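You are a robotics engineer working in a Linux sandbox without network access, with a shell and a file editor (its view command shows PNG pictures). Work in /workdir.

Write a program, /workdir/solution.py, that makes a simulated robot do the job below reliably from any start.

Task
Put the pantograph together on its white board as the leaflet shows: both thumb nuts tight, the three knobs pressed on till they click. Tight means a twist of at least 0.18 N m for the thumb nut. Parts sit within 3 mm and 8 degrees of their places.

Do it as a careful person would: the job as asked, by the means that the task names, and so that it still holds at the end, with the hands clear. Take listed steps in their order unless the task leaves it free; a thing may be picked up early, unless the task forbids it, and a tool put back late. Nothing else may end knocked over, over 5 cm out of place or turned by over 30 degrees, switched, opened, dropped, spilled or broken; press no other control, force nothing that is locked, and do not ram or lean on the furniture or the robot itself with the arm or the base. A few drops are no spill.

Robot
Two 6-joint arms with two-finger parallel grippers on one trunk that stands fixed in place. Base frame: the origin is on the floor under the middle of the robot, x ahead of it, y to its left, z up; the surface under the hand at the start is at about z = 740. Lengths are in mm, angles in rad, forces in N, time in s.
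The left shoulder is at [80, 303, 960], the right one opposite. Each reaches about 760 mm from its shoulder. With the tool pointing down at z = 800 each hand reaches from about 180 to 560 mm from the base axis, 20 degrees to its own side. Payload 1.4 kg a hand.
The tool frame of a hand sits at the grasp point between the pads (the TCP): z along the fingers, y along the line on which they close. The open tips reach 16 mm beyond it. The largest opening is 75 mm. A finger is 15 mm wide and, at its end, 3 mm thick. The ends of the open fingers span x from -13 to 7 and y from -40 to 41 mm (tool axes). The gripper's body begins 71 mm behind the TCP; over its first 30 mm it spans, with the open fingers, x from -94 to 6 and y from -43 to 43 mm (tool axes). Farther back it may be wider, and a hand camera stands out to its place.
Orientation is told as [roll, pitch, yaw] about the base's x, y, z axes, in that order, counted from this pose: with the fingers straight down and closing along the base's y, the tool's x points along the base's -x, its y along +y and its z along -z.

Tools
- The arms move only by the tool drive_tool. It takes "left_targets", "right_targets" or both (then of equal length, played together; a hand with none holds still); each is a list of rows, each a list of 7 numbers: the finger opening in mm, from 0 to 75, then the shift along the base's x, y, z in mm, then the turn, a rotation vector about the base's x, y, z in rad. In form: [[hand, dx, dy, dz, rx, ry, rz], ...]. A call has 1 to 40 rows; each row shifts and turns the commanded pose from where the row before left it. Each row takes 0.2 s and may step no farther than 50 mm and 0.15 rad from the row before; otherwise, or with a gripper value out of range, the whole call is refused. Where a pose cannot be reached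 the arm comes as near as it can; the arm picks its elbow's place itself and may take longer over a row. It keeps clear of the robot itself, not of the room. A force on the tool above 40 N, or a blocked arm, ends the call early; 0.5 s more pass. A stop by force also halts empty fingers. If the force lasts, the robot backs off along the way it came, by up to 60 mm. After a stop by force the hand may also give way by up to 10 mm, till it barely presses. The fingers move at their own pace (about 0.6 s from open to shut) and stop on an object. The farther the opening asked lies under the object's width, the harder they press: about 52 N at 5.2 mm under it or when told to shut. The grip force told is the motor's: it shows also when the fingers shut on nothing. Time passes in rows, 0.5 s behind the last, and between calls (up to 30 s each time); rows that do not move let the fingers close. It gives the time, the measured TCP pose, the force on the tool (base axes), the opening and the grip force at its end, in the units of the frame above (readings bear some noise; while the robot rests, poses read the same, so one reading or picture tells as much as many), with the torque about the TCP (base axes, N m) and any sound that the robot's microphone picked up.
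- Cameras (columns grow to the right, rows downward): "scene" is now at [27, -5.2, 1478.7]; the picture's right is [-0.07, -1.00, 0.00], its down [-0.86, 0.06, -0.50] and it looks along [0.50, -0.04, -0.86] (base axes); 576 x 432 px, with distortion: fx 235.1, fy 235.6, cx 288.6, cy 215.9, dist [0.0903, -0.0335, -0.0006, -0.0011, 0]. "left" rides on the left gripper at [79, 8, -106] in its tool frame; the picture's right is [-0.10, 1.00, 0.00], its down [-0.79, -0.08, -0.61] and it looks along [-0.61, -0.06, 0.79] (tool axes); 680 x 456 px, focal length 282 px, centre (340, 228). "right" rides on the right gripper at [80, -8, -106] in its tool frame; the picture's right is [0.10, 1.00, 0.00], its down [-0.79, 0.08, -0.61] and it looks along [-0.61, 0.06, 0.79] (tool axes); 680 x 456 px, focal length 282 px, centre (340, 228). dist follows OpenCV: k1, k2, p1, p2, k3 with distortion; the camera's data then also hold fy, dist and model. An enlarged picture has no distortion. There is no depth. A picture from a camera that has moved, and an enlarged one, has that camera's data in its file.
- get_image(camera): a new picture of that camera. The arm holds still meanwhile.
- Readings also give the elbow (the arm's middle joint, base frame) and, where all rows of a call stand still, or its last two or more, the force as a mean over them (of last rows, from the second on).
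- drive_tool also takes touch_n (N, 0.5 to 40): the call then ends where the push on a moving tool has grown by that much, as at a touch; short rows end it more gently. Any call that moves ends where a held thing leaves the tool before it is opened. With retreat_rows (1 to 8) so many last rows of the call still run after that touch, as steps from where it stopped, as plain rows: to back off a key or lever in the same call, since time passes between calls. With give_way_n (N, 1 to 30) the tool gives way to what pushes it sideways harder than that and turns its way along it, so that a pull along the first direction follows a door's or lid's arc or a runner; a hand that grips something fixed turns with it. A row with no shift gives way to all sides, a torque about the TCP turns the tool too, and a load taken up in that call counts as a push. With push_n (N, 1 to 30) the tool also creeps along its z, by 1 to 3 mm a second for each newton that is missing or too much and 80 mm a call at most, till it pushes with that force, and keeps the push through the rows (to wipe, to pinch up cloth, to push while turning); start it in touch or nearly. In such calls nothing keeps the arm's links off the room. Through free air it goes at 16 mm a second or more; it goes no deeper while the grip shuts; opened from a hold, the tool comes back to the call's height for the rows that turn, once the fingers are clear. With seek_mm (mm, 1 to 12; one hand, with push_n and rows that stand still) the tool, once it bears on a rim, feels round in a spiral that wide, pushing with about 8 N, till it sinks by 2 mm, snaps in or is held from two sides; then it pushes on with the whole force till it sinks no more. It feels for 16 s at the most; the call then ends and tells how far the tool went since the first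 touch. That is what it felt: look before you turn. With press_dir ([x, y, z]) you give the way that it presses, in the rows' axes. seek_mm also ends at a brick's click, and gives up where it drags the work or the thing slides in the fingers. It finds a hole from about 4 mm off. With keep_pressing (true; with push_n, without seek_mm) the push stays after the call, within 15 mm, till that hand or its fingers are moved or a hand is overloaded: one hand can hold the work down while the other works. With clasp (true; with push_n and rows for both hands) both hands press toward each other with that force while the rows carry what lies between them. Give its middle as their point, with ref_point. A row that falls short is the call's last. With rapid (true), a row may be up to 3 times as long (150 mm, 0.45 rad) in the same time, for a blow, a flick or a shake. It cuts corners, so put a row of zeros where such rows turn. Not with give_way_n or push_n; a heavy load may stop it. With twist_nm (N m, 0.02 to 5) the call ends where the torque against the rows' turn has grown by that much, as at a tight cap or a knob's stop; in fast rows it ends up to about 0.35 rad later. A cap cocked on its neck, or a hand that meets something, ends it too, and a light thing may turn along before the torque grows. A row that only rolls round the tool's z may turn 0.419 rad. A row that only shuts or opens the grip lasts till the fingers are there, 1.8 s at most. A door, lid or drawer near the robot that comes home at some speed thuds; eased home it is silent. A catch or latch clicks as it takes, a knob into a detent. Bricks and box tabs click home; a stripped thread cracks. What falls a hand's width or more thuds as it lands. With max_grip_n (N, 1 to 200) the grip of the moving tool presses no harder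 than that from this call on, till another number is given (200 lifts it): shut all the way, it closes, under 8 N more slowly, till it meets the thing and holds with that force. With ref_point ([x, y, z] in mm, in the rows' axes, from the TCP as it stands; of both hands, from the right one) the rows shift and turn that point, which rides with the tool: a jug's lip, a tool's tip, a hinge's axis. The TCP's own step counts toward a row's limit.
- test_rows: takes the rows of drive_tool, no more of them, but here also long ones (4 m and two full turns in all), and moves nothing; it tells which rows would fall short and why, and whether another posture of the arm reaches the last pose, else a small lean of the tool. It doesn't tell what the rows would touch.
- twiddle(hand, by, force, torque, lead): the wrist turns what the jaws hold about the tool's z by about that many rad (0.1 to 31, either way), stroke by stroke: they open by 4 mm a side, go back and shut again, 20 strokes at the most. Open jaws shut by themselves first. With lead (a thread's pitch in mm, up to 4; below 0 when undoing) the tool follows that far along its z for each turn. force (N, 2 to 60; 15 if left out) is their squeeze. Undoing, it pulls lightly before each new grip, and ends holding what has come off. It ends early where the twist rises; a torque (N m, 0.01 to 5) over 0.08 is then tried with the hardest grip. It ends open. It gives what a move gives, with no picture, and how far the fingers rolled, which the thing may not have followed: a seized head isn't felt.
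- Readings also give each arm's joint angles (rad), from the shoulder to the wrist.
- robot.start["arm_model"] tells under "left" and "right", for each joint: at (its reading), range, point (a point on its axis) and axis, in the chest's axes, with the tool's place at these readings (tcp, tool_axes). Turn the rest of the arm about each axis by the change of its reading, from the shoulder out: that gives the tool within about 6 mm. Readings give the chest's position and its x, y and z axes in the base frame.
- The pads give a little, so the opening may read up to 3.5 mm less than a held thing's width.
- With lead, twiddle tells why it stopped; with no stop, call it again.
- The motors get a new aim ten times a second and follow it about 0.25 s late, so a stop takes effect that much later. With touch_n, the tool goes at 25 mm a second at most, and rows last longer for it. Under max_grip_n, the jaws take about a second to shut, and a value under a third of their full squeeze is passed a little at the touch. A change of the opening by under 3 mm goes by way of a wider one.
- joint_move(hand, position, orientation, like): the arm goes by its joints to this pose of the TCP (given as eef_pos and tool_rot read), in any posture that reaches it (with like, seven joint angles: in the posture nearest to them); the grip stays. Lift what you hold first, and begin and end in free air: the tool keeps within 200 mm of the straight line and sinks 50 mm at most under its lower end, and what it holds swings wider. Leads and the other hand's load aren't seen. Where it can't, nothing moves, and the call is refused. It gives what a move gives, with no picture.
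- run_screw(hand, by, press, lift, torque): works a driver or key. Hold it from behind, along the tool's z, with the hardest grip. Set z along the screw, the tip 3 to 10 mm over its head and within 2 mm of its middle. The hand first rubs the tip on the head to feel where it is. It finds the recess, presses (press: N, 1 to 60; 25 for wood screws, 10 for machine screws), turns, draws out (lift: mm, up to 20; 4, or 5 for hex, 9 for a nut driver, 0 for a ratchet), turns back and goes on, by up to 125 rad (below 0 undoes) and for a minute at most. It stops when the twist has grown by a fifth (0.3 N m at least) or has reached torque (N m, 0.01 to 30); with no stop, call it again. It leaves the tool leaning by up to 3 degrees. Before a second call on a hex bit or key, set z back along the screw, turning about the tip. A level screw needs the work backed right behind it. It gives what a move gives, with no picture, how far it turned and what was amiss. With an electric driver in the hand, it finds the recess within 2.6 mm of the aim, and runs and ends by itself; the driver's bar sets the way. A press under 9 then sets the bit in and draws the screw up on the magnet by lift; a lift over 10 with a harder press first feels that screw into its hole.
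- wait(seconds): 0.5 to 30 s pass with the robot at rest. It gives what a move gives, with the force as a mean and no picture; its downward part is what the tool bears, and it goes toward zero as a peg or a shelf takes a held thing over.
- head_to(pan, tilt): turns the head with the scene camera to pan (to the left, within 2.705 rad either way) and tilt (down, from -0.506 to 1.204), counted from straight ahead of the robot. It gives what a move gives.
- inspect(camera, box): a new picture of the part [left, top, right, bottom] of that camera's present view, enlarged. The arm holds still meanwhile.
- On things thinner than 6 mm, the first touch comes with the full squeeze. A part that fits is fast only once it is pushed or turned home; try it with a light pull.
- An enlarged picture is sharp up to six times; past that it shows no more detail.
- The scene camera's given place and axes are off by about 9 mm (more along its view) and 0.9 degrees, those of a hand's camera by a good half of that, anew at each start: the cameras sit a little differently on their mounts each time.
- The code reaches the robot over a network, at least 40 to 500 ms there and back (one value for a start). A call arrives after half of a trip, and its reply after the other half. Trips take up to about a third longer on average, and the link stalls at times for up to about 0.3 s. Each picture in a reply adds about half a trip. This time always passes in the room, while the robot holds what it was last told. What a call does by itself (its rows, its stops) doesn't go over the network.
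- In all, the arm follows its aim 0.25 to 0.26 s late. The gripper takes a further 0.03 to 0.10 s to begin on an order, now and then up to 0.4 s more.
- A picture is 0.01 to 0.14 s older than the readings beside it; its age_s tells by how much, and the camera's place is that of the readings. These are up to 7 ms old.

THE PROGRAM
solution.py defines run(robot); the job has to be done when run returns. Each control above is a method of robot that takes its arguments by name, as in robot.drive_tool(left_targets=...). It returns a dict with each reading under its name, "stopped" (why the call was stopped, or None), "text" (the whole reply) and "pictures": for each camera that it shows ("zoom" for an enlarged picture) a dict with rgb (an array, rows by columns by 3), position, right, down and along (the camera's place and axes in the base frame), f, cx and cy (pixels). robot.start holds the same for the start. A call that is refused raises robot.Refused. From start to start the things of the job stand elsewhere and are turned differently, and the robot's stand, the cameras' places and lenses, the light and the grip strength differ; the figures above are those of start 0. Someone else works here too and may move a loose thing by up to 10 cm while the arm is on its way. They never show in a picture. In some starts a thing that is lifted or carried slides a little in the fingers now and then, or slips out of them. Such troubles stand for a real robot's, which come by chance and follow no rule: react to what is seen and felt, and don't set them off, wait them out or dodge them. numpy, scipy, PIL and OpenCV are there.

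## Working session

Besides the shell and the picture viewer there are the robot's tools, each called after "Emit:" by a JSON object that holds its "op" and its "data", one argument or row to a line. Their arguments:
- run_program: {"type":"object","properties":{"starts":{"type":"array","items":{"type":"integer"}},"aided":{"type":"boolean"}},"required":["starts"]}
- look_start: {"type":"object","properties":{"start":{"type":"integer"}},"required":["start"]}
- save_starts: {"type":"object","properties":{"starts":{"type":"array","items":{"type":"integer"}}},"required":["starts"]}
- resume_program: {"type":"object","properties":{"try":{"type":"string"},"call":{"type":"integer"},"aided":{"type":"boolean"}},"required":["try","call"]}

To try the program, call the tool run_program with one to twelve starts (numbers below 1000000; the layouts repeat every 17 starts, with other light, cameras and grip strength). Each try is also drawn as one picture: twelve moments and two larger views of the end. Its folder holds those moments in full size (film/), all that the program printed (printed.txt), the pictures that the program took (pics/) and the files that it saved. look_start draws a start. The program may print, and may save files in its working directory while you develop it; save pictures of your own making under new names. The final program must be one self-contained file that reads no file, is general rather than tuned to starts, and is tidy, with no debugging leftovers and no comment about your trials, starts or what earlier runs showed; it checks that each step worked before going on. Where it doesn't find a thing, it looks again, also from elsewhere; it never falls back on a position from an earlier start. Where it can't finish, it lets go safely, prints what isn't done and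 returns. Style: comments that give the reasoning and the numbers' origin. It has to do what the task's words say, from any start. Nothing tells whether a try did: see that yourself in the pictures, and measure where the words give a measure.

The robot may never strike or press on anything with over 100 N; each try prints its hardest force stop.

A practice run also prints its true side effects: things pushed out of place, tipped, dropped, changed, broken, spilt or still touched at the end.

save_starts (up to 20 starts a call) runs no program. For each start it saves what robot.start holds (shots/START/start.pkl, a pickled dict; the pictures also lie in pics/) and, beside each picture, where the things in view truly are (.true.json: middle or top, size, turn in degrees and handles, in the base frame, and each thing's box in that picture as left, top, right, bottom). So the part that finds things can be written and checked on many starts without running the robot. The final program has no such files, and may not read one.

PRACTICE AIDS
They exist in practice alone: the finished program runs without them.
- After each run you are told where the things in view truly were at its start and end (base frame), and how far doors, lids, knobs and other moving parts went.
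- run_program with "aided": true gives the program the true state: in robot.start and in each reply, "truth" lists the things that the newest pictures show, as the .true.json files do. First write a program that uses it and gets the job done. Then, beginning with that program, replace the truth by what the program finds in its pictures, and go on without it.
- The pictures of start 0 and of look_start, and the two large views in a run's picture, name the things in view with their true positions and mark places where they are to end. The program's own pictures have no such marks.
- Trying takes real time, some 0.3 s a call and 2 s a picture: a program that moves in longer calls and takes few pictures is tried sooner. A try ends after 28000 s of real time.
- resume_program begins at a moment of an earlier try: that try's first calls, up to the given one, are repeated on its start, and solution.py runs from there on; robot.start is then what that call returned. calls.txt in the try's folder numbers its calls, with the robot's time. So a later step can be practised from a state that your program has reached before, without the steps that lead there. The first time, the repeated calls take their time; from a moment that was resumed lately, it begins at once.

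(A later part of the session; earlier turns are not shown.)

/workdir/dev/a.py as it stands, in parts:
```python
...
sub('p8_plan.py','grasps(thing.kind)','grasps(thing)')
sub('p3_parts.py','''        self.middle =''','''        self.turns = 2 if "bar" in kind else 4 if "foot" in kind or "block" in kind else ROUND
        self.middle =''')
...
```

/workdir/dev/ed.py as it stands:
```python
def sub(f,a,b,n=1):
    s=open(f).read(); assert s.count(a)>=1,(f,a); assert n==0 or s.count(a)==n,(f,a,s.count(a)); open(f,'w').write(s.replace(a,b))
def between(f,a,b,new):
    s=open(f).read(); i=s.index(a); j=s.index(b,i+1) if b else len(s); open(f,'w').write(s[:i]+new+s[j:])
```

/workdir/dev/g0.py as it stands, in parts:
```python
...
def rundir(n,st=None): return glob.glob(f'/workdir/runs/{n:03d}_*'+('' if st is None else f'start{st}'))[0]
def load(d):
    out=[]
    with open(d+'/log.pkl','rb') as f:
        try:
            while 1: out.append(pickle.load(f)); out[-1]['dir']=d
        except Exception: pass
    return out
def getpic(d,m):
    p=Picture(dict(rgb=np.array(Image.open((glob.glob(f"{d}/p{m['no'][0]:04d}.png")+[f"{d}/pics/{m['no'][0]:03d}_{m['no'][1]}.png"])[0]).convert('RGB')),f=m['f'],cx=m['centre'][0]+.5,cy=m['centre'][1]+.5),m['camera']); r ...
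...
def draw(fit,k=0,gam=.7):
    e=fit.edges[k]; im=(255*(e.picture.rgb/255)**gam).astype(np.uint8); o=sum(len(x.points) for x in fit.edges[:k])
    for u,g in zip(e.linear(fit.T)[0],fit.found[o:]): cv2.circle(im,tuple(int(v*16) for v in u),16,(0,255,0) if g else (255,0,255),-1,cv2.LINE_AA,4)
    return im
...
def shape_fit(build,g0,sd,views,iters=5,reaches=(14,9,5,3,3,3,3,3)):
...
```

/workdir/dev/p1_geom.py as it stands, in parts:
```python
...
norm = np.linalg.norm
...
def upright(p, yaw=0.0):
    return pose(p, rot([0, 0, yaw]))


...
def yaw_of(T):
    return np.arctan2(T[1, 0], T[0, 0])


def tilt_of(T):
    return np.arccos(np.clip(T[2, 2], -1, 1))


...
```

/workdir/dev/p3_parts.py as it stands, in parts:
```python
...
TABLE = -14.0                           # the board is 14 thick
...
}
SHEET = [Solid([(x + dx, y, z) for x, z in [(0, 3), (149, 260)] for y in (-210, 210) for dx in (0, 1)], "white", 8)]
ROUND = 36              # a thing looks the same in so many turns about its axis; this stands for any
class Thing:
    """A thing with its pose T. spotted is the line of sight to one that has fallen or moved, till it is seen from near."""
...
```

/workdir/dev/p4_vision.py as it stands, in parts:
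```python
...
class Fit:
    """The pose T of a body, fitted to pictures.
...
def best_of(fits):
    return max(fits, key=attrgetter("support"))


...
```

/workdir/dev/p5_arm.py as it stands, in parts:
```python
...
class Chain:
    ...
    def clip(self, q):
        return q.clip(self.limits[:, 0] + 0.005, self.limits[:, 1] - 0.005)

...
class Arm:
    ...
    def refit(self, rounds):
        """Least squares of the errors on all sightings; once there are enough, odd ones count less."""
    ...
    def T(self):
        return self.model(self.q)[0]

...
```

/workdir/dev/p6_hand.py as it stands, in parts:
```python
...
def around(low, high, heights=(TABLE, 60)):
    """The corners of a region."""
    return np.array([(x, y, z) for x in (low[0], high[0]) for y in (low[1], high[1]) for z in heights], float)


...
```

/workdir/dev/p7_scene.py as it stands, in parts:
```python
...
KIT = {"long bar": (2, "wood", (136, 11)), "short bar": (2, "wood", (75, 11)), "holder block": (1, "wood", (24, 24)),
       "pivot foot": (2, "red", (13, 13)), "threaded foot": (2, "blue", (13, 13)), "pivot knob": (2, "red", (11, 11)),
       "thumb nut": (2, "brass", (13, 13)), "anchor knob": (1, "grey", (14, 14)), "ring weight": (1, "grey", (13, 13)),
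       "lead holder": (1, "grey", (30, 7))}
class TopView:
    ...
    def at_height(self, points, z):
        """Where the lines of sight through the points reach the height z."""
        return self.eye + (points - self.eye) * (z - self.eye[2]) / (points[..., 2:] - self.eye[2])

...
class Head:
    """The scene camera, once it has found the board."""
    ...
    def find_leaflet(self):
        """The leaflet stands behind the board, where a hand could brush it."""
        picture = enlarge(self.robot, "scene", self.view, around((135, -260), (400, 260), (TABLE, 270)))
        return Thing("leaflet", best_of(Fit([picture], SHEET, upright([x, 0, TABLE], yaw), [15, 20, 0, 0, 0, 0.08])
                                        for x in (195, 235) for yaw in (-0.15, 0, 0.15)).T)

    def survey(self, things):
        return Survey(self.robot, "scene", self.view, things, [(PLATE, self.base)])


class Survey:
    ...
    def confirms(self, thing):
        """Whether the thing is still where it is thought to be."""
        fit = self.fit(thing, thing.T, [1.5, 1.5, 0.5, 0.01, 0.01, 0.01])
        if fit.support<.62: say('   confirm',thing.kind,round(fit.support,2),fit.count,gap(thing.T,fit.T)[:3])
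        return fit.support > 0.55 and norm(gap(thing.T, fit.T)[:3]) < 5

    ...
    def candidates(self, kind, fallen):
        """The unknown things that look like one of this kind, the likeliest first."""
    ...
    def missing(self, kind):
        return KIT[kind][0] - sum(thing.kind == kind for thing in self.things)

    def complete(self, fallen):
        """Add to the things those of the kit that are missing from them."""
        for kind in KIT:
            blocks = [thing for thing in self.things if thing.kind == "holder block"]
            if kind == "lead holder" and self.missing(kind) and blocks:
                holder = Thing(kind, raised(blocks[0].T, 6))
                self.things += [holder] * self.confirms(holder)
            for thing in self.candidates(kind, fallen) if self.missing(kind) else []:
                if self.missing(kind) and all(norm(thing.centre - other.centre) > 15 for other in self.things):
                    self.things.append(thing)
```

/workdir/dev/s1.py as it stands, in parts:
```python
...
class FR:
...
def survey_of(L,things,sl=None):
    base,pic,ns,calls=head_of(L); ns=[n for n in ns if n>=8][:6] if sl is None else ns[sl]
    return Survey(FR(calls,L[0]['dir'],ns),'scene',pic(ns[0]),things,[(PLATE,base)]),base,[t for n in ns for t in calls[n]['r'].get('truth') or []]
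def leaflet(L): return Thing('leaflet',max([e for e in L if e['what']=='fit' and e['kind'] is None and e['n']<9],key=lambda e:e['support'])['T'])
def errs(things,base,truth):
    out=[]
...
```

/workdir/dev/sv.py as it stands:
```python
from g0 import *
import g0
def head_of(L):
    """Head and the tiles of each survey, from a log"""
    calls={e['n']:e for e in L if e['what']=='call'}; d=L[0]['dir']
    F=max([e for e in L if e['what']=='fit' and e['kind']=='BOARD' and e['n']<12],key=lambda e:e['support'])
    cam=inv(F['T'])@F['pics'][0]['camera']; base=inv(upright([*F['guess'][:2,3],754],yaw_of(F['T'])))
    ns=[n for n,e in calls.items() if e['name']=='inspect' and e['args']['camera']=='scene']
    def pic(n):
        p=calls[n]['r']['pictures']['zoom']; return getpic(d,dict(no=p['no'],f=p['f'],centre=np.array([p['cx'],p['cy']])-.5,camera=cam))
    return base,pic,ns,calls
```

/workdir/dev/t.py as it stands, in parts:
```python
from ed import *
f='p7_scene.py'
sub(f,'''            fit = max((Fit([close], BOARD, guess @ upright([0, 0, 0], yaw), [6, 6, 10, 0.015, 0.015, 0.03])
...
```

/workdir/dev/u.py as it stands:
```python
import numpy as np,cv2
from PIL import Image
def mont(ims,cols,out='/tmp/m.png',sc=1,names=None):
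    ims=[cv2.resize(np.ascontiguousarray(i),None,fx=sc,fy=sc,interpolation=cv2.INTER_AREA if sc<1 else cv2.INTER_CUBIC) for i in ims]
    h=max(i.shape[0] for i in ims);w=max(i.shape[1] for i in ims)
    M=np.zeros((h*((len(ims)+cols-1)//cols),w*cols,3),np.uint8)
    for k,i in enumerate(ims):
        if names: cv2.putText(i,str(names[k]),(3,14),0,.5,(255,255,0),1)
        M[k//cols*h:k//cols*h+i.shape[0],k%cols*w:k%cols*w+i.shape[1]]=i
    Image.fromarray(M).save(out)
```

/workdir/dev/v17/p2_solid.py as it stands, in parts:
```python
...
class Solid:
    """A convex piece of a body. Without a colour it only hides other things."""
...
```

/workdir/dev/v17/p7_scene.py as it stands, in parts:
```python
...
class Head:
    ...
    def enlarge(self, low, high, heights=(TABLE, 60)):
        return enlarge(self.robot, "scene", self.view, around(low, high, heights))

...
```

```bash
cd /workdir/dev; python3 - <<'E'
from ed import *
sub('p7_scene.py','''                self.things += [holder] * self.confirms(holder)
''','''                if self.confirms(holder):
                    self.things.append(holder)
''')
E
(python3 s1.py 0 0 1 5 6 7 8 > /tmp/o1 2>&1 & python3 s1.py 0 9 10 11 12 14 16 > /tmp/o2 2>&1; wait); cat /tmp/o1 /tmp/o2 | cut -c1-420
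```

```text
0 17 [] 7 s []
    lonb 76/94 62/91 67/51 | shob 94/91 71/92 | holb 89/87 89/88 | pivf 95/71 93/70 | thrf 78/75 73/74 | pivk 97/73 90/70 | thun 80/72 79/69 | anck 97/67 | rinw 96/68
1 17 [] 8 s []
    lonb 99/95 96/92 67/60 | shob 99/94 97/94 | holb 93/88 91/88 | pivf 92/70 89/76 | thrf 83/73 83/82 | pivk 96/72 85/68 | thun 87/68 84/70 | anck 92/72 | rinw 94/69
5 17 [] 9 s []
    lonb 91/97 64/93 46/46 | shob 95/91 69/91 | holb 89/87 88/86 | pivf 98/71 95/68 | thrf 79/77 69/72 | pivk 97/69 94/69 | thun 87/74 80/72 | anck 88/64 | rinw 95/69
6 17 [] 5 s []
    lonb 94/94 95/93 46/81 67/56 | shob 97/94 96/93 | holb 94/89 94/90 | pivf 95/75 85/65 | thrf 80/75 80/73 | pivk 99/73 94/70 | thun 79/69 77/72 | anck 91/69 | rinw 96/65 50/9
7 17 [('pivot foot', 28), ('pivot foot', 29), ('threaded foot', 26), ('threaded foot', 27), ('pivot knob', 26), ('pivot knob', 28), ('thumb nut', 27), ('anchor knob', 27), ('ring weight', 26), ('lead holder', 28)] 5 s []
    lonb 98/98 98/97 63/93 51/72 | shob 96/97 97/97 | holb 91/88 | pivf 98/72 97/72 | thrf 85/71 82/70 | pivk 98/72 93/69 | thun 80/74 75/69 | anck 90/74 | rinw 94/73
8 17 [] 5 s []
    lonb 95/95 68/97 61/88 83/66 | shob 97/93 82/96 | holb 86/90 | pivf 97/74 90/67 | thrf 87/65 78/66 | pivk 100/72 98/74 | thun 86/73 72/75 | anck 100/73 | rinw 97/68
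9 15 [] 7 s []
    lonb 96/96 94/95 68/94 50/76 | shob 94/96 97/94 | holb 93/87 48/28 | pivf 98/73 84/55 | thrf 87/70 85/72 | pivk 100/78 89/71 | thun 79/74 | anck 47/56 | rinw 97/69
10 17 [] 8 s []
    lonb 99/93 99/92 63/75 72/53 | shob 98/95 98/95 | holb 88/85 87/85 | pivf 94/75 92/73 | thrf 83/77 78/70 | pivk 99/70 95/71 | thun 81/71 75/71 | anck 93/66 | rinw 96/57
11 17 [] 8 s []
    lonb 99/93 95/93 51/76 78/59 | shob 98/93 95/92 | holb 90/85 | pivf 97/65 85/62 | thrf 82/80 61/36 | pivk 97/73 97/72 | thun 83/76 82/71 | anck 90/68 | rinw 95/64
12 17 [] 6 s []
    lonb 99/98 98/94 56/69 72/53 | shob 96/93 96/93 | holb 88/86 | pivf 93/71 86/69 | thrf 85/68 83/68 | pivk 90/69 86/67 | thun 78/72 74/68 | anck 98/70 | rinw 97/68
14 17 [] 5 s []
    lonb 95/91 65/93 46/53 | shob 98/91 83/88 | holb 87/84 | pivf 79/69 77/66 | thrf 90/79 82/78 | pivk 88/72 88/68 | thun 79/67 70/71 | anck 100/71 | rinw 95/63
16 17 [] 5 s []
    lonb 84/90 71/91 64/56 49/51 | shob 97/93 72/92 | holb 89/86 | pivf 97/71 91/74 | thrf 87/79 83/79 | pivk 97/71 88/71 | thun 85/68 76/70 | anck 93/70 | rinw 94/60
```

```bash
cd /workdir/dev; python3 - <<'E'
from ed import *
between('p7_scene.py','            for thing in self.candidates(kind, fallen) if',None,'''            while self.missing(kind) and (found := self.candidates(kind, fallen)):
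                self.things.append(found[0])


''')
E
grep cand ../runs/017_start9/log.txt | head -10 | cut -c1-200 | grep 'nut\|anchor'; cat > t.py <<'E'
from s1 import *
ims=[]
for st in (9,11):
    L=load(rundir(17,st)); g0.say=lambda *a:0
    things=[leaflet(L)]; S,base,truth=survey_of(L,things); S.complete(0)
    print({(t['name'],*t['centre']) for t in truth if 'nut' in t['name'] or 'anchor' in t['name'] or 'thread' in t['name']})
    im=(np.exp(S.top.colour)-12).clip(0,255).astype(np.uint8); im=(255*(im/255)**.7).astype(np.uint8); im[~S.table]//=2
    for t in things[1:]:
        c=((S.top.at_height(t.centre,0)-S.top.places[0,0])/2)[:2]; cv2.circle(im,(int(c[1]),int(c[0])),14,(255,0,255),1)
    ims.append(im[::-1,::-1].copy())
mont(ims,1,sc=1.6)
E
python3 t.py
```

```text
[13 8s]    cand thumb nut [(0.79, 143.0, -357.0, -14.0)]
[13 8s]    cand anchor knob []
{('threaded foot', 297.0, -447.0, 765.0), ('anchor knob', 516.0, -189.0, 749.0), ('threaded foot', 309.0, -251.0, 765.0), ('thumb nut', 598.0, -238.0, 748.0), ('thumb nut', 489.0, -366.0, 748.0)}
{('thumb nut', 473.0, -316.0, 748.0), ('anchor knob', 420.0, -300.0, 749.0), ('threaded foot', 188.0, -237.0, 765.0), ('thumb nut', 345.0, -156.0, 748.0), ('threaded foot', 529.0, -334.0, 765.0)}
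```

View /tmp/m.png

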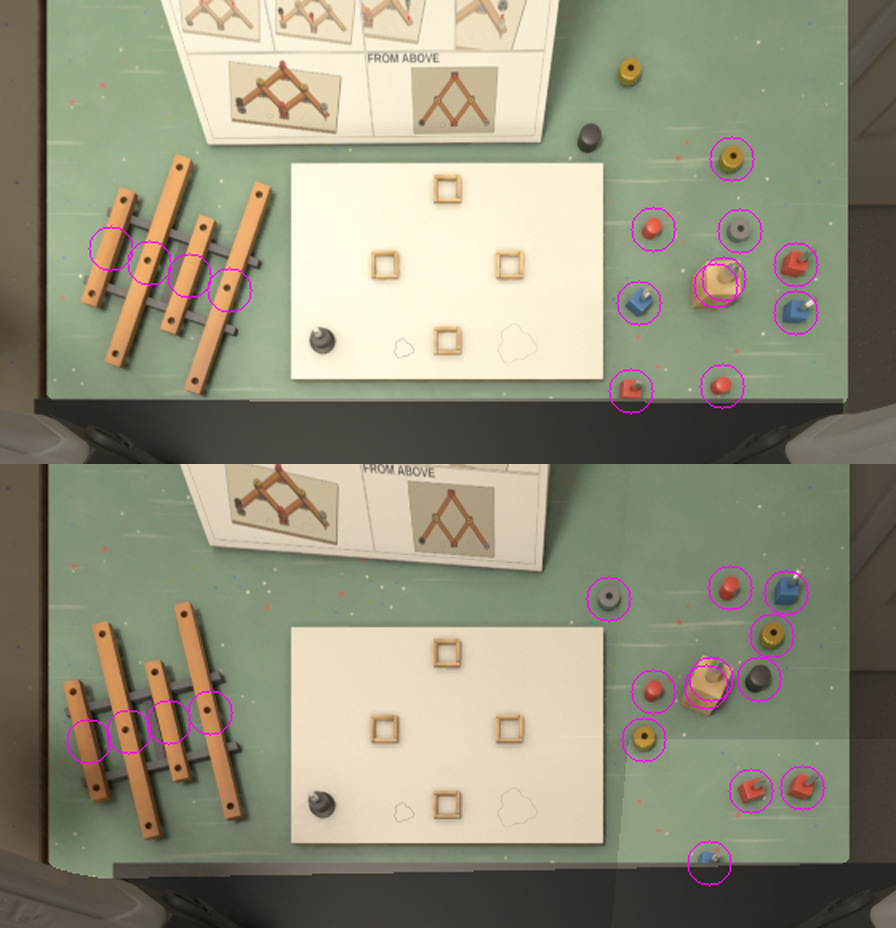

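```bash
cd /workdir/dev; cat > t.py <<'E'
from s1 import *
es=[]
for st in (0,1,5,6,7,8,9,10,11,12,14,16):
    L=load(rundir(17,st)); F=sorted([e for e in L if e['what']=='fit' and e['kind'] is None and e['n']<9],key=lambda e:-e['support'])
    print(st,[(round(float(e['support']),2),*e['T'][:2,3].round().tolist(),round(float(yaw_of(e['T'])),2)) for e in F[:3]])
    if st in (9,0,7,14):
        f=refit(F[0],solids=SHEET); es.append(draw(f))
mont(es,2,sc=.8)
E
python3 t.py
```

```text
0 [(0.51, 210.0, 10.0, -0.07), (0.51, 210.0, 10.0, -0.07), (0.51, 210.0, 10.0, -0.07)]Traceback (most recent call last):
  File "/workdir/dev/t.py", line 7, in <module>
    f=refit(F[0],solids=SHEET); es.append(draw(f))
  File "/workdir/dev/g0.py", line 20, in refit
    a=dict(pictures=[getpic(e['dir'],m) for m in e['pics']],solids=named(e['kind']),guess=e['guess'],spread=e['spread'],others=[(named(k),T) for k,T in e['others'] if k is not None]); a.update(kw)
                                                                   ~~~~~^^^^^^^^^^^
  File "/workdir/dev/g0.py", line 18, in named
    def named(k): return {**SHAPE,'BOARD':BOARD,'PALM':PALM,**FINGERS}[k]
                         ~~~~~~~~~~~~~~~~~~~~~~~~~~~~~~~~~~~~~~~~~~~~~^^^
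KeyError: None
```

View /tmp/m.png

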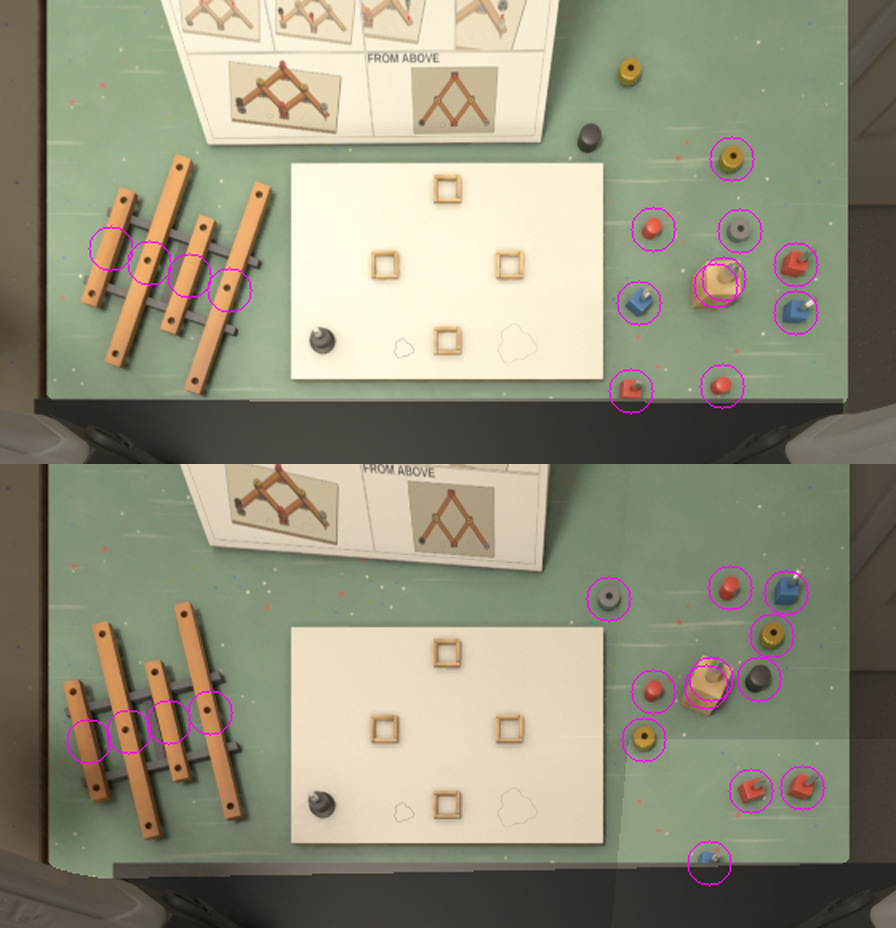

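```bash
cd /workdir/dev; sed -i "s/def named(k): return {\*\*SHAPE,/def named(k): return {None:SHEET,**SHAPE,/" g0.py; python3 t.py
```

```text
0 [(0.51, 210.0, 10.0, -0.07), (0.51, 210.0, 10.0, -0.07), (0.51, 210.0, 10.0, -0.07)]
1 [(0.51, 231.0, 0.0, -0.13), (0.51, 231.0, 0.0, -0.13), (0.51, 231.0, 0.0, -0.13)]
5 [(0.51, 219.0, 76.0, -0.02), (0.51, 219.0, 76.0, -0.02), (0.51, 219.0, 76.0, -0.02)]
6 [(0.5, 237.0, -2.0, 0.19), (0.5, 237.0, -2.0, 0.19), (0.5, 237.0, -2.0, 0.19)]
7 [(0.51, 179.0, 80.0, 0.08), (0.51, 179.0, 80.0, 0.08), (0.51, 179.0, 80.0, 0.08)]
8 [(0.51, 181.0, 49.0, 0.06), (0.51, 181.0, 49.0, 0.06), (0.51, 181.0, 49.0, 0.06)]
9 [(0.33, 168.0, -18.0, 0.01), (0.28, 168.0, 29.0, 0.01), (0.28, 168.0, 29.0, 0.01)]
10 [(0.51, 205.0, 71.0, -0.03), (0.51, 206.0, 71.0, -0.03), (0.51, 205.0, 71.0, -0.03)]
11 [(0.42, 228.0, 90.0, -0.07), (0.3, 232.0, 89.0, -0.05), (0.29, 225.0, 34.0, -0.08)]
12 [(0.51, 194.0, 31.0, -0.17), (0.51, 194.0, 31.0, -0.17), (0.51, 194.0, 31.0, -0.17)]
14 [(0.51, 214.0, 52.0, 0.08), (0.51, 214.0, 52.0, 0.08), (0.5, 214.0, 55.0, 0.08)]
16 [(0.51, 224.0, 92.0, -0.17), (0.51, 224.0, 92.0, -0.17), (0.37, 225.0, 92.0, -0.17)]
```

View /tmp/m.png

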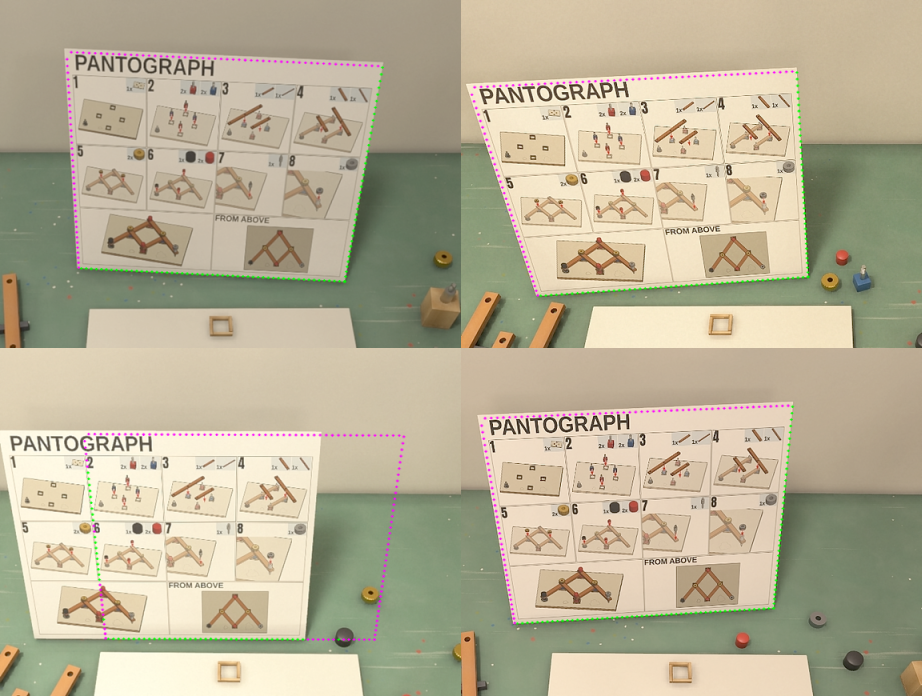

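```bash
cd /workdir/dev; cat > t.py <<'E'
from s1 import *
V=[]
for st in (0,1,5,6,7,8,10,12,14,16):
    L=load(rundir(17,st)); e=max([e for e in L if e['what']=='fit' and e['kind'] is None and e['n']<9],key=lambda e:e['support'])
    V.append(([getpic(e['dir'],e['pics'][0])],e['T'],[8,8,0,0,0,.03],[]))
b=lambda g:[Solid([(x + dx, y, z) for x, z in [(0, g[3]), (g[0], g[1])] for y in (-g[2], g[2]) for dx in (0, 1)], "white", 8)]
g,s,F=shape_fit(b,[151,264,213,3],[5,5,5,2],V,7); print(g,s,[round(float(f.support),2) for f in F])
E
python3 t.py
```

```text
[152.3 263.2 211.6   3.1] [0.8 1.1 0.6 1.5] [1.0, 1.0, 1.0, 1.0, 1.0, 1.0, 1.0, 1.0, 1.0, 1.0]
```

```bash
cd /workdir/dev; python3 - <<'E'
from ed import *
sub('p3_parts.py','[(0, 3), (149, 260)] for y in (-210, 210)','[(0, 3), (152, 263)] for y in (-212, 212)')
between('p7_scene.py','        picture = enlarge(self.robot, "scene", self.view, around((135','    def survey','''        picture = enlarge(self.robot, "scene", self.view, around((135, -340), (400, 340), (TABLE, 270)))
        guesses = [upright([x, y, TABLE], yaw) for x in (180, 225) for y in range(-125, 126, 50) for yaw in (-0.1, 0.1)]
        return Thing("leaflet", best_of(Fit([picture], SHEET, T, [20, 20, 0, 0, 0, 0.08]) for T in guesses).T)

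''')
sub('s1.py',"def leaflet(L): return Thing('leaflet',max([e for e in L if e['what']=='fit' and e['kind'] is None and e['n']<9],key=lambda e:e['support'])['T'])","""def leaflet(L):
    base,pic,ns,calls=head_of(L); h=Head.__new__(Head); h.robot=FR(calls,L[0]['dir'],[7]); h.view=pic(7); return h.find_leaflet()""")
E
cat > t.py <<'E'
from s1 import *
for st in map(int,sys.argv[1:]):
    L=load(rundir(17,st)); log=[]; g0.say=lambda *a: log.append(a)
    lf=leaflet(L); A=[lf]; S,base,truth=survey_of(L,A); S.complete(0)
    log.clear(); B=[lf]; t=time.time(); S,base,truth=survey_of(L,B); S.complete(1)
    print(st,lf.T[:2,3],len(A),len(B),round(time.time()-t),'s',[(b.kind,b.dbg) for b in B[1:] if hasattr(b,'dbg') and (min(norm(b.centre-a.centre) for a in A if a.kind==b.kind)>6 or .2<tilt_of(b.T)<(2.9 if 'ring' in b.kind else 4))])
    log.clear()
    for k in KIT: S.candidates(k,1)
    print('   phantoms',[a[1:] for a in log if a[2]])
    if st in (9,11):
        B=[t for t in A if t.kind!='pivot foot']; S,base,truth=survey_of(L,B,slice(-9,-3)); log.clear(); S.candidates('pivot foot',1); print(log,{(*t['centre'],t['tilt']) for t in truth if t['name']=='pivot foot'})
E
(python3 t.py 0 1 5 7 8 > /tmp/o1 2>&1 & python3 t.py 9 11 12 14 16 > /tmp/o2 2>&1; wait); cat /tmp/o1 /tmp/o2 | cut -c1-520
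```

```text
Still running in the background as job /tmp/bash_jobs.1000/722bbfc2f5b9 (pid 4749).
```

```bash
cat /tmp/bash_jobs.1000/722bbfc2f5b9/stdout
```

```text
0 [210.6  11.1] 17 17 74 s [('long bar', (0.95, 0.95, 72, 303, -12, 0.16)), ('long bar', (0.7, 0.94, 52, 406, -8, 0.02)), ('short bar', (0.93, 0.95, 71, 361, -24, 0.22)), ('threaded foot', (0.81, 0.78, 37, -292, -2, 1.94)), ('pivot knob', (1.0, 0.74, -39, -305, -19, 0.04)), ('pivot knob', (0.96, 0.72, -150, -233, -21, 3.11)), ('thumb nut', (0.92, 0.7, 238, -363, -7, 3.09)), ('anchor knob', (1.0, 0.68, -49, -352, -13, 0.01))]
   phantoms [('anchor knob', [(0.58, 0.37, 72, 435, -7, 0.99), (0.58, 0.67, -6, 423, -3, 1.01), (0.57, 0.69, 11, 320, -1, 2.21), (0.56, 0.78, 11, 365, -6, 1.83), (0.55, 0.33, 26, 275, -3, 1.49), (0.55, 0.78, 79, 378, -11, 1.32), (0.51, 0.36, 111, 289, 1, 1.37), (0.5, 0.7, 100, 336, -3, 2.19)]), ('ring weight', [(0.95, 0.58, 77, 434, -8, 0.91), (0.94, 0.56, 95, 330, -7, 0.92), (0.93, 0.51, 6, 314, -7, 1.0), (0.89, 0.48, -11, 418, -9, 1.0), (0.85, 0.48, -2, 369, -9, 1.0), (0.85, 0.79, 85, 382, -6, 0.91), (0.75, 0.54,
1 [231.1   2. ] 17 17 69 s [('short bar', (0.97, 0.95, -29, 340, -3, 0.01)), ('pivot foot', (0.91, 0.75, -151, -467, -9, 0.02)), ('threaded foot', (0.91, 0.78, 3, -255, -1, 2.03)), ('threaded foot', (0.83, 0.73, -141, -253, -11, 0.02)), ('pivot knob', (1.0, 0.74, -7, -333, -18, 0.02)), ('pivot knob', (0.88, 0.69, 178, -42, -15, 0.02)), ('thumb nut', (0.93, 0.71, 183, -330, -8, 2.35)), ('thumb nut', (0.88, 0.68, -106, -462, -3, 2.09)), ('anchor knob', (0.92, 0.72, -70, -233, -14, 2.04))]
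   phantoms [('anchor knob', [(0.8, 0.34, 4, 317, -9, 0.93), (0.71, 0.7, -1, 372, -8, 2.16), (0.7, 0.2, -92, 314, -10, 0.9), (0.6, 0.41, -70, 265, 1, 1.93), (0.57, 0.44, 17, 270, 4, 1.93), (0.56, 0.52, 0, 423, -2, 0.8), (0.55, 0.62, -80, 419, -3, 1.8), (0.53, 0.76, -80, 365, -3, 2.03)]), ('ring weight', [(0.93, 0.54, 7, 313, -7, 0.97), (0.92, 0.51, -90, 417, -8, 1.05), (0.92, 0.53, -84, 312, -6, 1.05), (0.86, 0.53, -2, 421, -5, 0.95), (0.85, 0.45, -85, 365, -10, 1.05), (0.84, 0.54, 6, 378, 4, 1.09), (0.83, 0.54, -8
5 [219.   77.1] 17 17 74 s [('long bar', (0.98, 0.97, 67, 310, -9, 0.07)), ('long bar', (0.88, 0.96, 35, 422, -34, 0.25)), ('short bar', (0.95, 0.97, 56, 369, -28, 0.15)), ('short bar', (0.95, 0.93, -5, 449, -3, 0.02)), ('pivot foot', (0.94, 0.71, -1, -341, -10, 0.01)), ('threaded foot', (0.65, 0.78, -91, -378, -5, 2.97)), ('pivot knob', (1.0, 0.71, 98, -237, -11, 0.11)), ('pivot knob', (0.97, 0.72, -140, -420, -12, 1.06)), ('thumb nut', (0.9, 0.74, -141, -248, -8, 2.45)), ('thumb nut', (0.88, 0.73, 24, -457, -6, 3
   phantoms [('anchor knob', [(0.79, 0.66, 11, 365, -10, 1.84), (0.62, 0.74, -9, 353, -4, 1.79), (0.61, 0.33, -48, 402, -12, 2.2), (0.6, 0.48, 86, 355, 1, 1.77), (0.55, 0.59, 49, 393, -9, 0.47), (0.54, 0.67, 39, 443, -1, 0.88), (0.53, 0.28, 108, 308, 1, 1.5), (0.51, 0.67, 3, 311, -1, 0.94)]), ('ring weight', [(0.9, 0.48, -21, 354, -9, 0.93), (0.9, 0.48, -45, 401, -8, 0.93), (0.87, 0.58, 83, 344, -8, 0.86), (0.85, 0.52, 1, 304, -7, 0.93), (0.84, 0.59, 37, 440, -9, 0.86), (0.84, 0.8, 60, 392, -8, 0.86), (0.82, 0.14, 
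7 [179.5  81.7] 17 17 71 s [('short bar', (0.97, 0.97, 35, 430, -4, 0.02)), ('short bar', (0.97, 0.96, 17, 329, -7, 0.04)), ('threaded foot', (0.91, 0.71, -118, -421, -6, 2.2)), ('threaded foot', (0.84, 0.69, 180, -213, -1, 2.05)), ('pivot knob', (0.99, 0.75, -14, -314, -9, 2.29)), ('pivot knob', (0.95, 0.7, 237, -185, -16, 1.3)), ('thumb nut', (0.93, 0.73, 181, -164, -4, 2.15)), ('thumb nut', (0.89, 0.75, -109, -256, -11, 0.02)), ('anchor knob', (0.92, 0.75, 78, -305, -13, 0.02))]
   phantoms [('anchor knob', [(0.65, 0.74, -23, 362, -3, 1.42), (0.62, 0.65, 54, 294, -1, 1.88), (0.61, 0.87, -169, 353, -5, 1.27), (0.6, 0.26, 60, 401, -4, 1.22), (0.58, 0.52, -20, 419, 0, 0.92), (0.55, 0.47, 46, 350, -8, 1.35), (0.54, 0.15, -54, 316, -4, 1.35), (0.54, 0.88, -173, 344, 8, 1.67)]), ('ring weight', [(0.89, 0.41, 64, 397, -7, 1.18), (0.85, 0.85, -34, 308, -6, 1.85), (0.84, 0.4, 45, 294, -6, 1.19), (0.84, 0.57, -24, 423, 2, 0.87), (0.82, 0.63, 54, 345, -6, 1.19), (0.8, 0.0, -186, 353, -8, 1.51), (0.78
8 [181.2  50.4] 17 17 62 s [('long bar', (0.91, 0.93, 5, 299, -4, 0.23)), ('short bar', (0.8, 0.96, 2, 350, -5, 0.02)), ('threaded foot', (0.92, 0.66, -97, -294, -7, 2.05)), ('threaded foot', (0.85, 0.64, -55, -254, -2, 2.16)), ('pivot knob', (1.0, 0.75, 88, -374, -16, 1.3)), ('pivot knob', (1.0, 0.74, 242, -422, -14, 1.61)), ('thumb nut', (0.9, 0.75, -67, -395, -1, 2.17)), ('thumb nut', (0.8, 0.74, 263, -262, -8, 1.67)), ('anchor knob', (1.0, 0.74, 48, -469, -14, 3.12))]
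   phantoms [('anchor knob', [(0.89, 0.8, -172, -438, -11, 1.49), (0.64, 0.69, -44, 324, -3, 1.94), (0.62, 0.24, 31, 327, -7, 0.91), (0.61, 0.75, 21, 372, 12, 2.08), (0.58, 0.21, -63, 426, -8, 1.94), (0.54, 0.81, -46, 376, -3, 1.24), (0.54, 0.74, 30, 378, -6, 1.08), (0.51, 0.72, 40, 433, -4, 1.14)]), ('ring weight', [(0.88, 0.36, -53, 324, -9, 1.2), (0.86, 0.47, 33, 428, -10, 1.1), (0.84, 0.89, -49, 427, -5, 1.94), (0.82, 0.95, -46, 375, -6, 1.94), (0.82, 0.78, -168, -438, -9, 1.59), (0.8, 0.87, 42, 377, 0, 2.04), 
9 [167.7  92.7] 17 17 67 s [('pivot foot', (0.98, 0.51, -147, -231, -6, 1.62)), ('pivot knob', (1.0, 0.78, -141, -346, -10, 0.97)), ('pivot knob', (0.92, 0.75, 65, -264, -21, 2.0)), ('thumb nut', (0.93, 0.76, 254, -230, -7, 2.23)), ('thumb nut', (0.88, 0.76, 144, -358, -6, 3.1)), ('anchor knob', (0.95, 0.73, 176, -181, -14, 0.01))]
   phantoms [('anchor knob', [(0.77, 0.14, -68, 337, -5, 2.09), (0.7, 0.22, 15, 292, -3, 1.85), (0.68, 0.2, -51, 369, -8, 1.41), (0.67, 0.57, 32, 338, -4, 1.16), (0.59, 0.22, 52, 392, -8, 1.22), (0.59, 0.44, -75, 277, -1, 2.31), (0.55, 0.56, 27, 337, 8, 1.15), (0.51, 0.5, -19, 414, -2, 1.49)]), ('ring weight', [(0.95, 0.0, 6, 354, 8, 2.1), (0.94, 0.16, -86, 284, -6, 2.02), (0.93, 0.87, -56, 314, -5, 1.79), (0.92, 0.07, 60, 334, 11, 2.11), (0.92, 0.18, 15, 303, -2, 1.09), (0.87, 0.5, -31, 370, 4, 1.02), (0.87, 0.86,
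[('   cand', 'pivot foot', [(0.87, 0.63, -86, -49, 10, 1.5)])] {(447.0, -10.0, 779.0, 0), (260.0, -74.0, 765.0, 90)}
11 [229.7  92.4] 17 17 64 s [('pivot knob', (0.98, 0.76, 196, -358, -17, 0.03)), ('pivot knob', (0.98, 0.74, 60, -259, -10, 0.99)), ('thumb nut', (0.89, 0.73, 129, -409, -8, 1.89)), ('thumb nut', (0.86, 0.76, 1, -248, -12, 2.19)), ('anchor knob', (0.92, 0.7, 77, -393, -13, 3.12))]
   phantoms [('anchor knob', [(0.62, 0.73, -35, 365, -5, 2.06), (0.62, 0.28, -34, 311, -8, 1.05), (0.61, 0.34, 53, 332, -7, 0.88), (0.59, 0.67, 43, 383, -10, 0.86), (0.54, 0.66, -47, 418, -5, 1.01), (0.52, 0.5, 41, 438, 0, 1.64), (0.52, 0.4, 69, 292, -5, 2.26), (0.47, 0.37, 21, 376, 16, 1.15)]), ('ring weight', [(0.93, 0.53, 56, 334, -6, 0.98), (0.9, 0.45, -42, 363, -8, 1.07), (0.9, 0.0, -6, 378, 7, 2.04), (0.88, 0.33, -20, 321, 8, 1.12), (0.88, 0.65, -55, 426, -1, 1.02), (0.87, 0.54, 32, 435, -6, 0.98), (0.86, 0.7
[('   cand', 'pivot foot', [(0.86, 0.77, -85, -31, 3, 1.79)])] {(447.0, 90.0, 779.0, 0), (251.0, 46.0, 764.0, 106)}
12 [195.   32.2] 17 17 74 s [('short bar', (0.98, 0.94, 10, 325, -4, 0.02)), ('pivot foot', (0.94, 0.71, 63, -302, -10, 0.01)), ('pivot knob', (0.93, 0.69, -65, -277, -11, 0.85)), ('pivot knob', (0.92, 0.71, -142, -295, -11, 2.39)), ('thumb nut', (0.92, 0.71, -120, -449, -2, 2.19)), ('thumb nut', (0.85, 0.71, 0, -446, -2, 1.92))]
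   phantoms [('anchor knob', [(0.71, 0.55, 47, 337, -5, 1.31), (0.66, 0.87, -171, 454, -3, 1.62), (0.58, 1.0, -168, 215, -8, 1.8), (0.58, 0.5, -39, 317, -1, 1.59), (0.58, 0.21, -36, 374, -4, 1.35), (0.57, 0.59, 43, 286, -1, 1.82), (0.56, 0.6, 78, 395, 1, 2.22), (0.5, 0.57, -4, 417, -4, 1.37)]), ('ring weight', [(0.91, 0.13, -25, 318, 5, 2.19), (0.91, 0.2, 44, 349, 2, 2.24), (0.89, 0.17, -155, 222, 2, 1.8), (0.88, 0.34, -34, 369, -6, 1.38), (0.85, 0.85, 42, 284, -5, 1.87), (0.85, 0.85, 80, 383, -8, 1.88), (0.82, 0.8
14 [214.5  53.4] 17 17 74 s [('long bar', (0.94, 0.96, 49, 315, -28, 0.19)), ('short bar', (0.98, 0.91, 8, 461, -4, 0.01)), ('short bar', (0.8, 0.88, 29, 358, -7, 0.02)), ('pivot foot', (0.8, 0.68, -99, -259, -11, 0.02)), ('threaded foot', (0.79, 0.79, 15, -415, 2, 1.94)), ('pivot knob', (0.94, 0.7, 172, -102, -19, 3.04)), ('pivot knob', (0.91, 0.77, -28, -267, -22, 1.08)), ('thumb nut', (0.92, 0.71, -148, -319, -4, 2.31)), ('thumb nut', (0.88, 0.66, 161, -400, -4, 2.27)), ('anchor knob', (1.0, 0.73, 133, -271, -11
   phantoms [('anchor knob', [(0.7, 0.84, -170, -432, -3, 1.38), (0.7, 0.69, 73, 343, -5, 1.03), (0.69, 0.28, -46, 426, -10, 1.25), (0.67, 0.85, -173, -424, 8, 1.78), (0.62, 0.3, -26, 321, -9, 1.27), (0.6, 0.67, 52, 390, -8, 0.95), (0.57, 0.32, 42, 441, -8, 1.05), (0.49, 0.8, -26, 374, 0, 2.03)]), ('ring weight', [(0.86, 0.1, -27, 320, -11, 1.14), (0.84, 0.4, -30, 437, 2, 1.15), (0.84, 0.52, -23, 386, -1, 1.21), (0.83, 0.53, 67, 337, -10, 1.03), (0.82, 0.06, 39, 403, -9, 1.91), (0.81, 0.77, -175, -440, 0, 0.97), (0
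16 [224.9  93.9] 17 17 60 s [('long bar', (0.81, 0.93, -23, 391, -6, 0.02)), ('short bar', (0.96, 0.96, 17, 361, -33, 0.21)), ('short bar', (0.97, 0.93, -49, 436, -3, 0.01)), ('threaded foot', (0.9, 0.79, -82, -432, -2, 2.11)), ('threaded foot', (0.87, 0.77, -126, -308, -9, 2.23)), ('pivot knob', (0.98, 0.73, -6, -236, -12, 2.14)), ('pivot knob', (0.93, 0.73, -124, -380, -23, 1.09)), ('thumb nut', (0.95, 0.69, 297, -342, -5, 1.52)), ('thumb nut', (0.85, 0.73, -28, -321, -2, 2.36)), ('anchor knob', (0.94, 0.71, 90, 
   phantoms [('anchor knob', [(0.76, 0.73, -29, 354, -14, 1.3), (0.63, 0.31, 71, 299, 0, 1.73), (0.58, 0.54, -1, 436, 0, 1.86), (0.58, 0.51, 46, 345, 1, 1.79), (0.56, 0.76, 14, 376, -13, 1.81), (0.55, 0.76, -59, 344, -3, 2.23), (0.55, 0.61, -34, 299, -3, 0.98), (0.54, 0.35, -91, 386, -10, 2.2)]), ('ring weight', [(0.92, 0.53, -86, 385, -8, 0.96), (0.89, 0.6, 43, 334, -7, 0.88), (0.87, 0.82, 18, 381, -7, 0.88), (0.87, 0.5, -38, 292, -6, 0.96), (0.85, 0.53, -61, 340, -9, 0.96), (0.81, 0.25, 55, 308, -7, 1.72), (0.8, 
```

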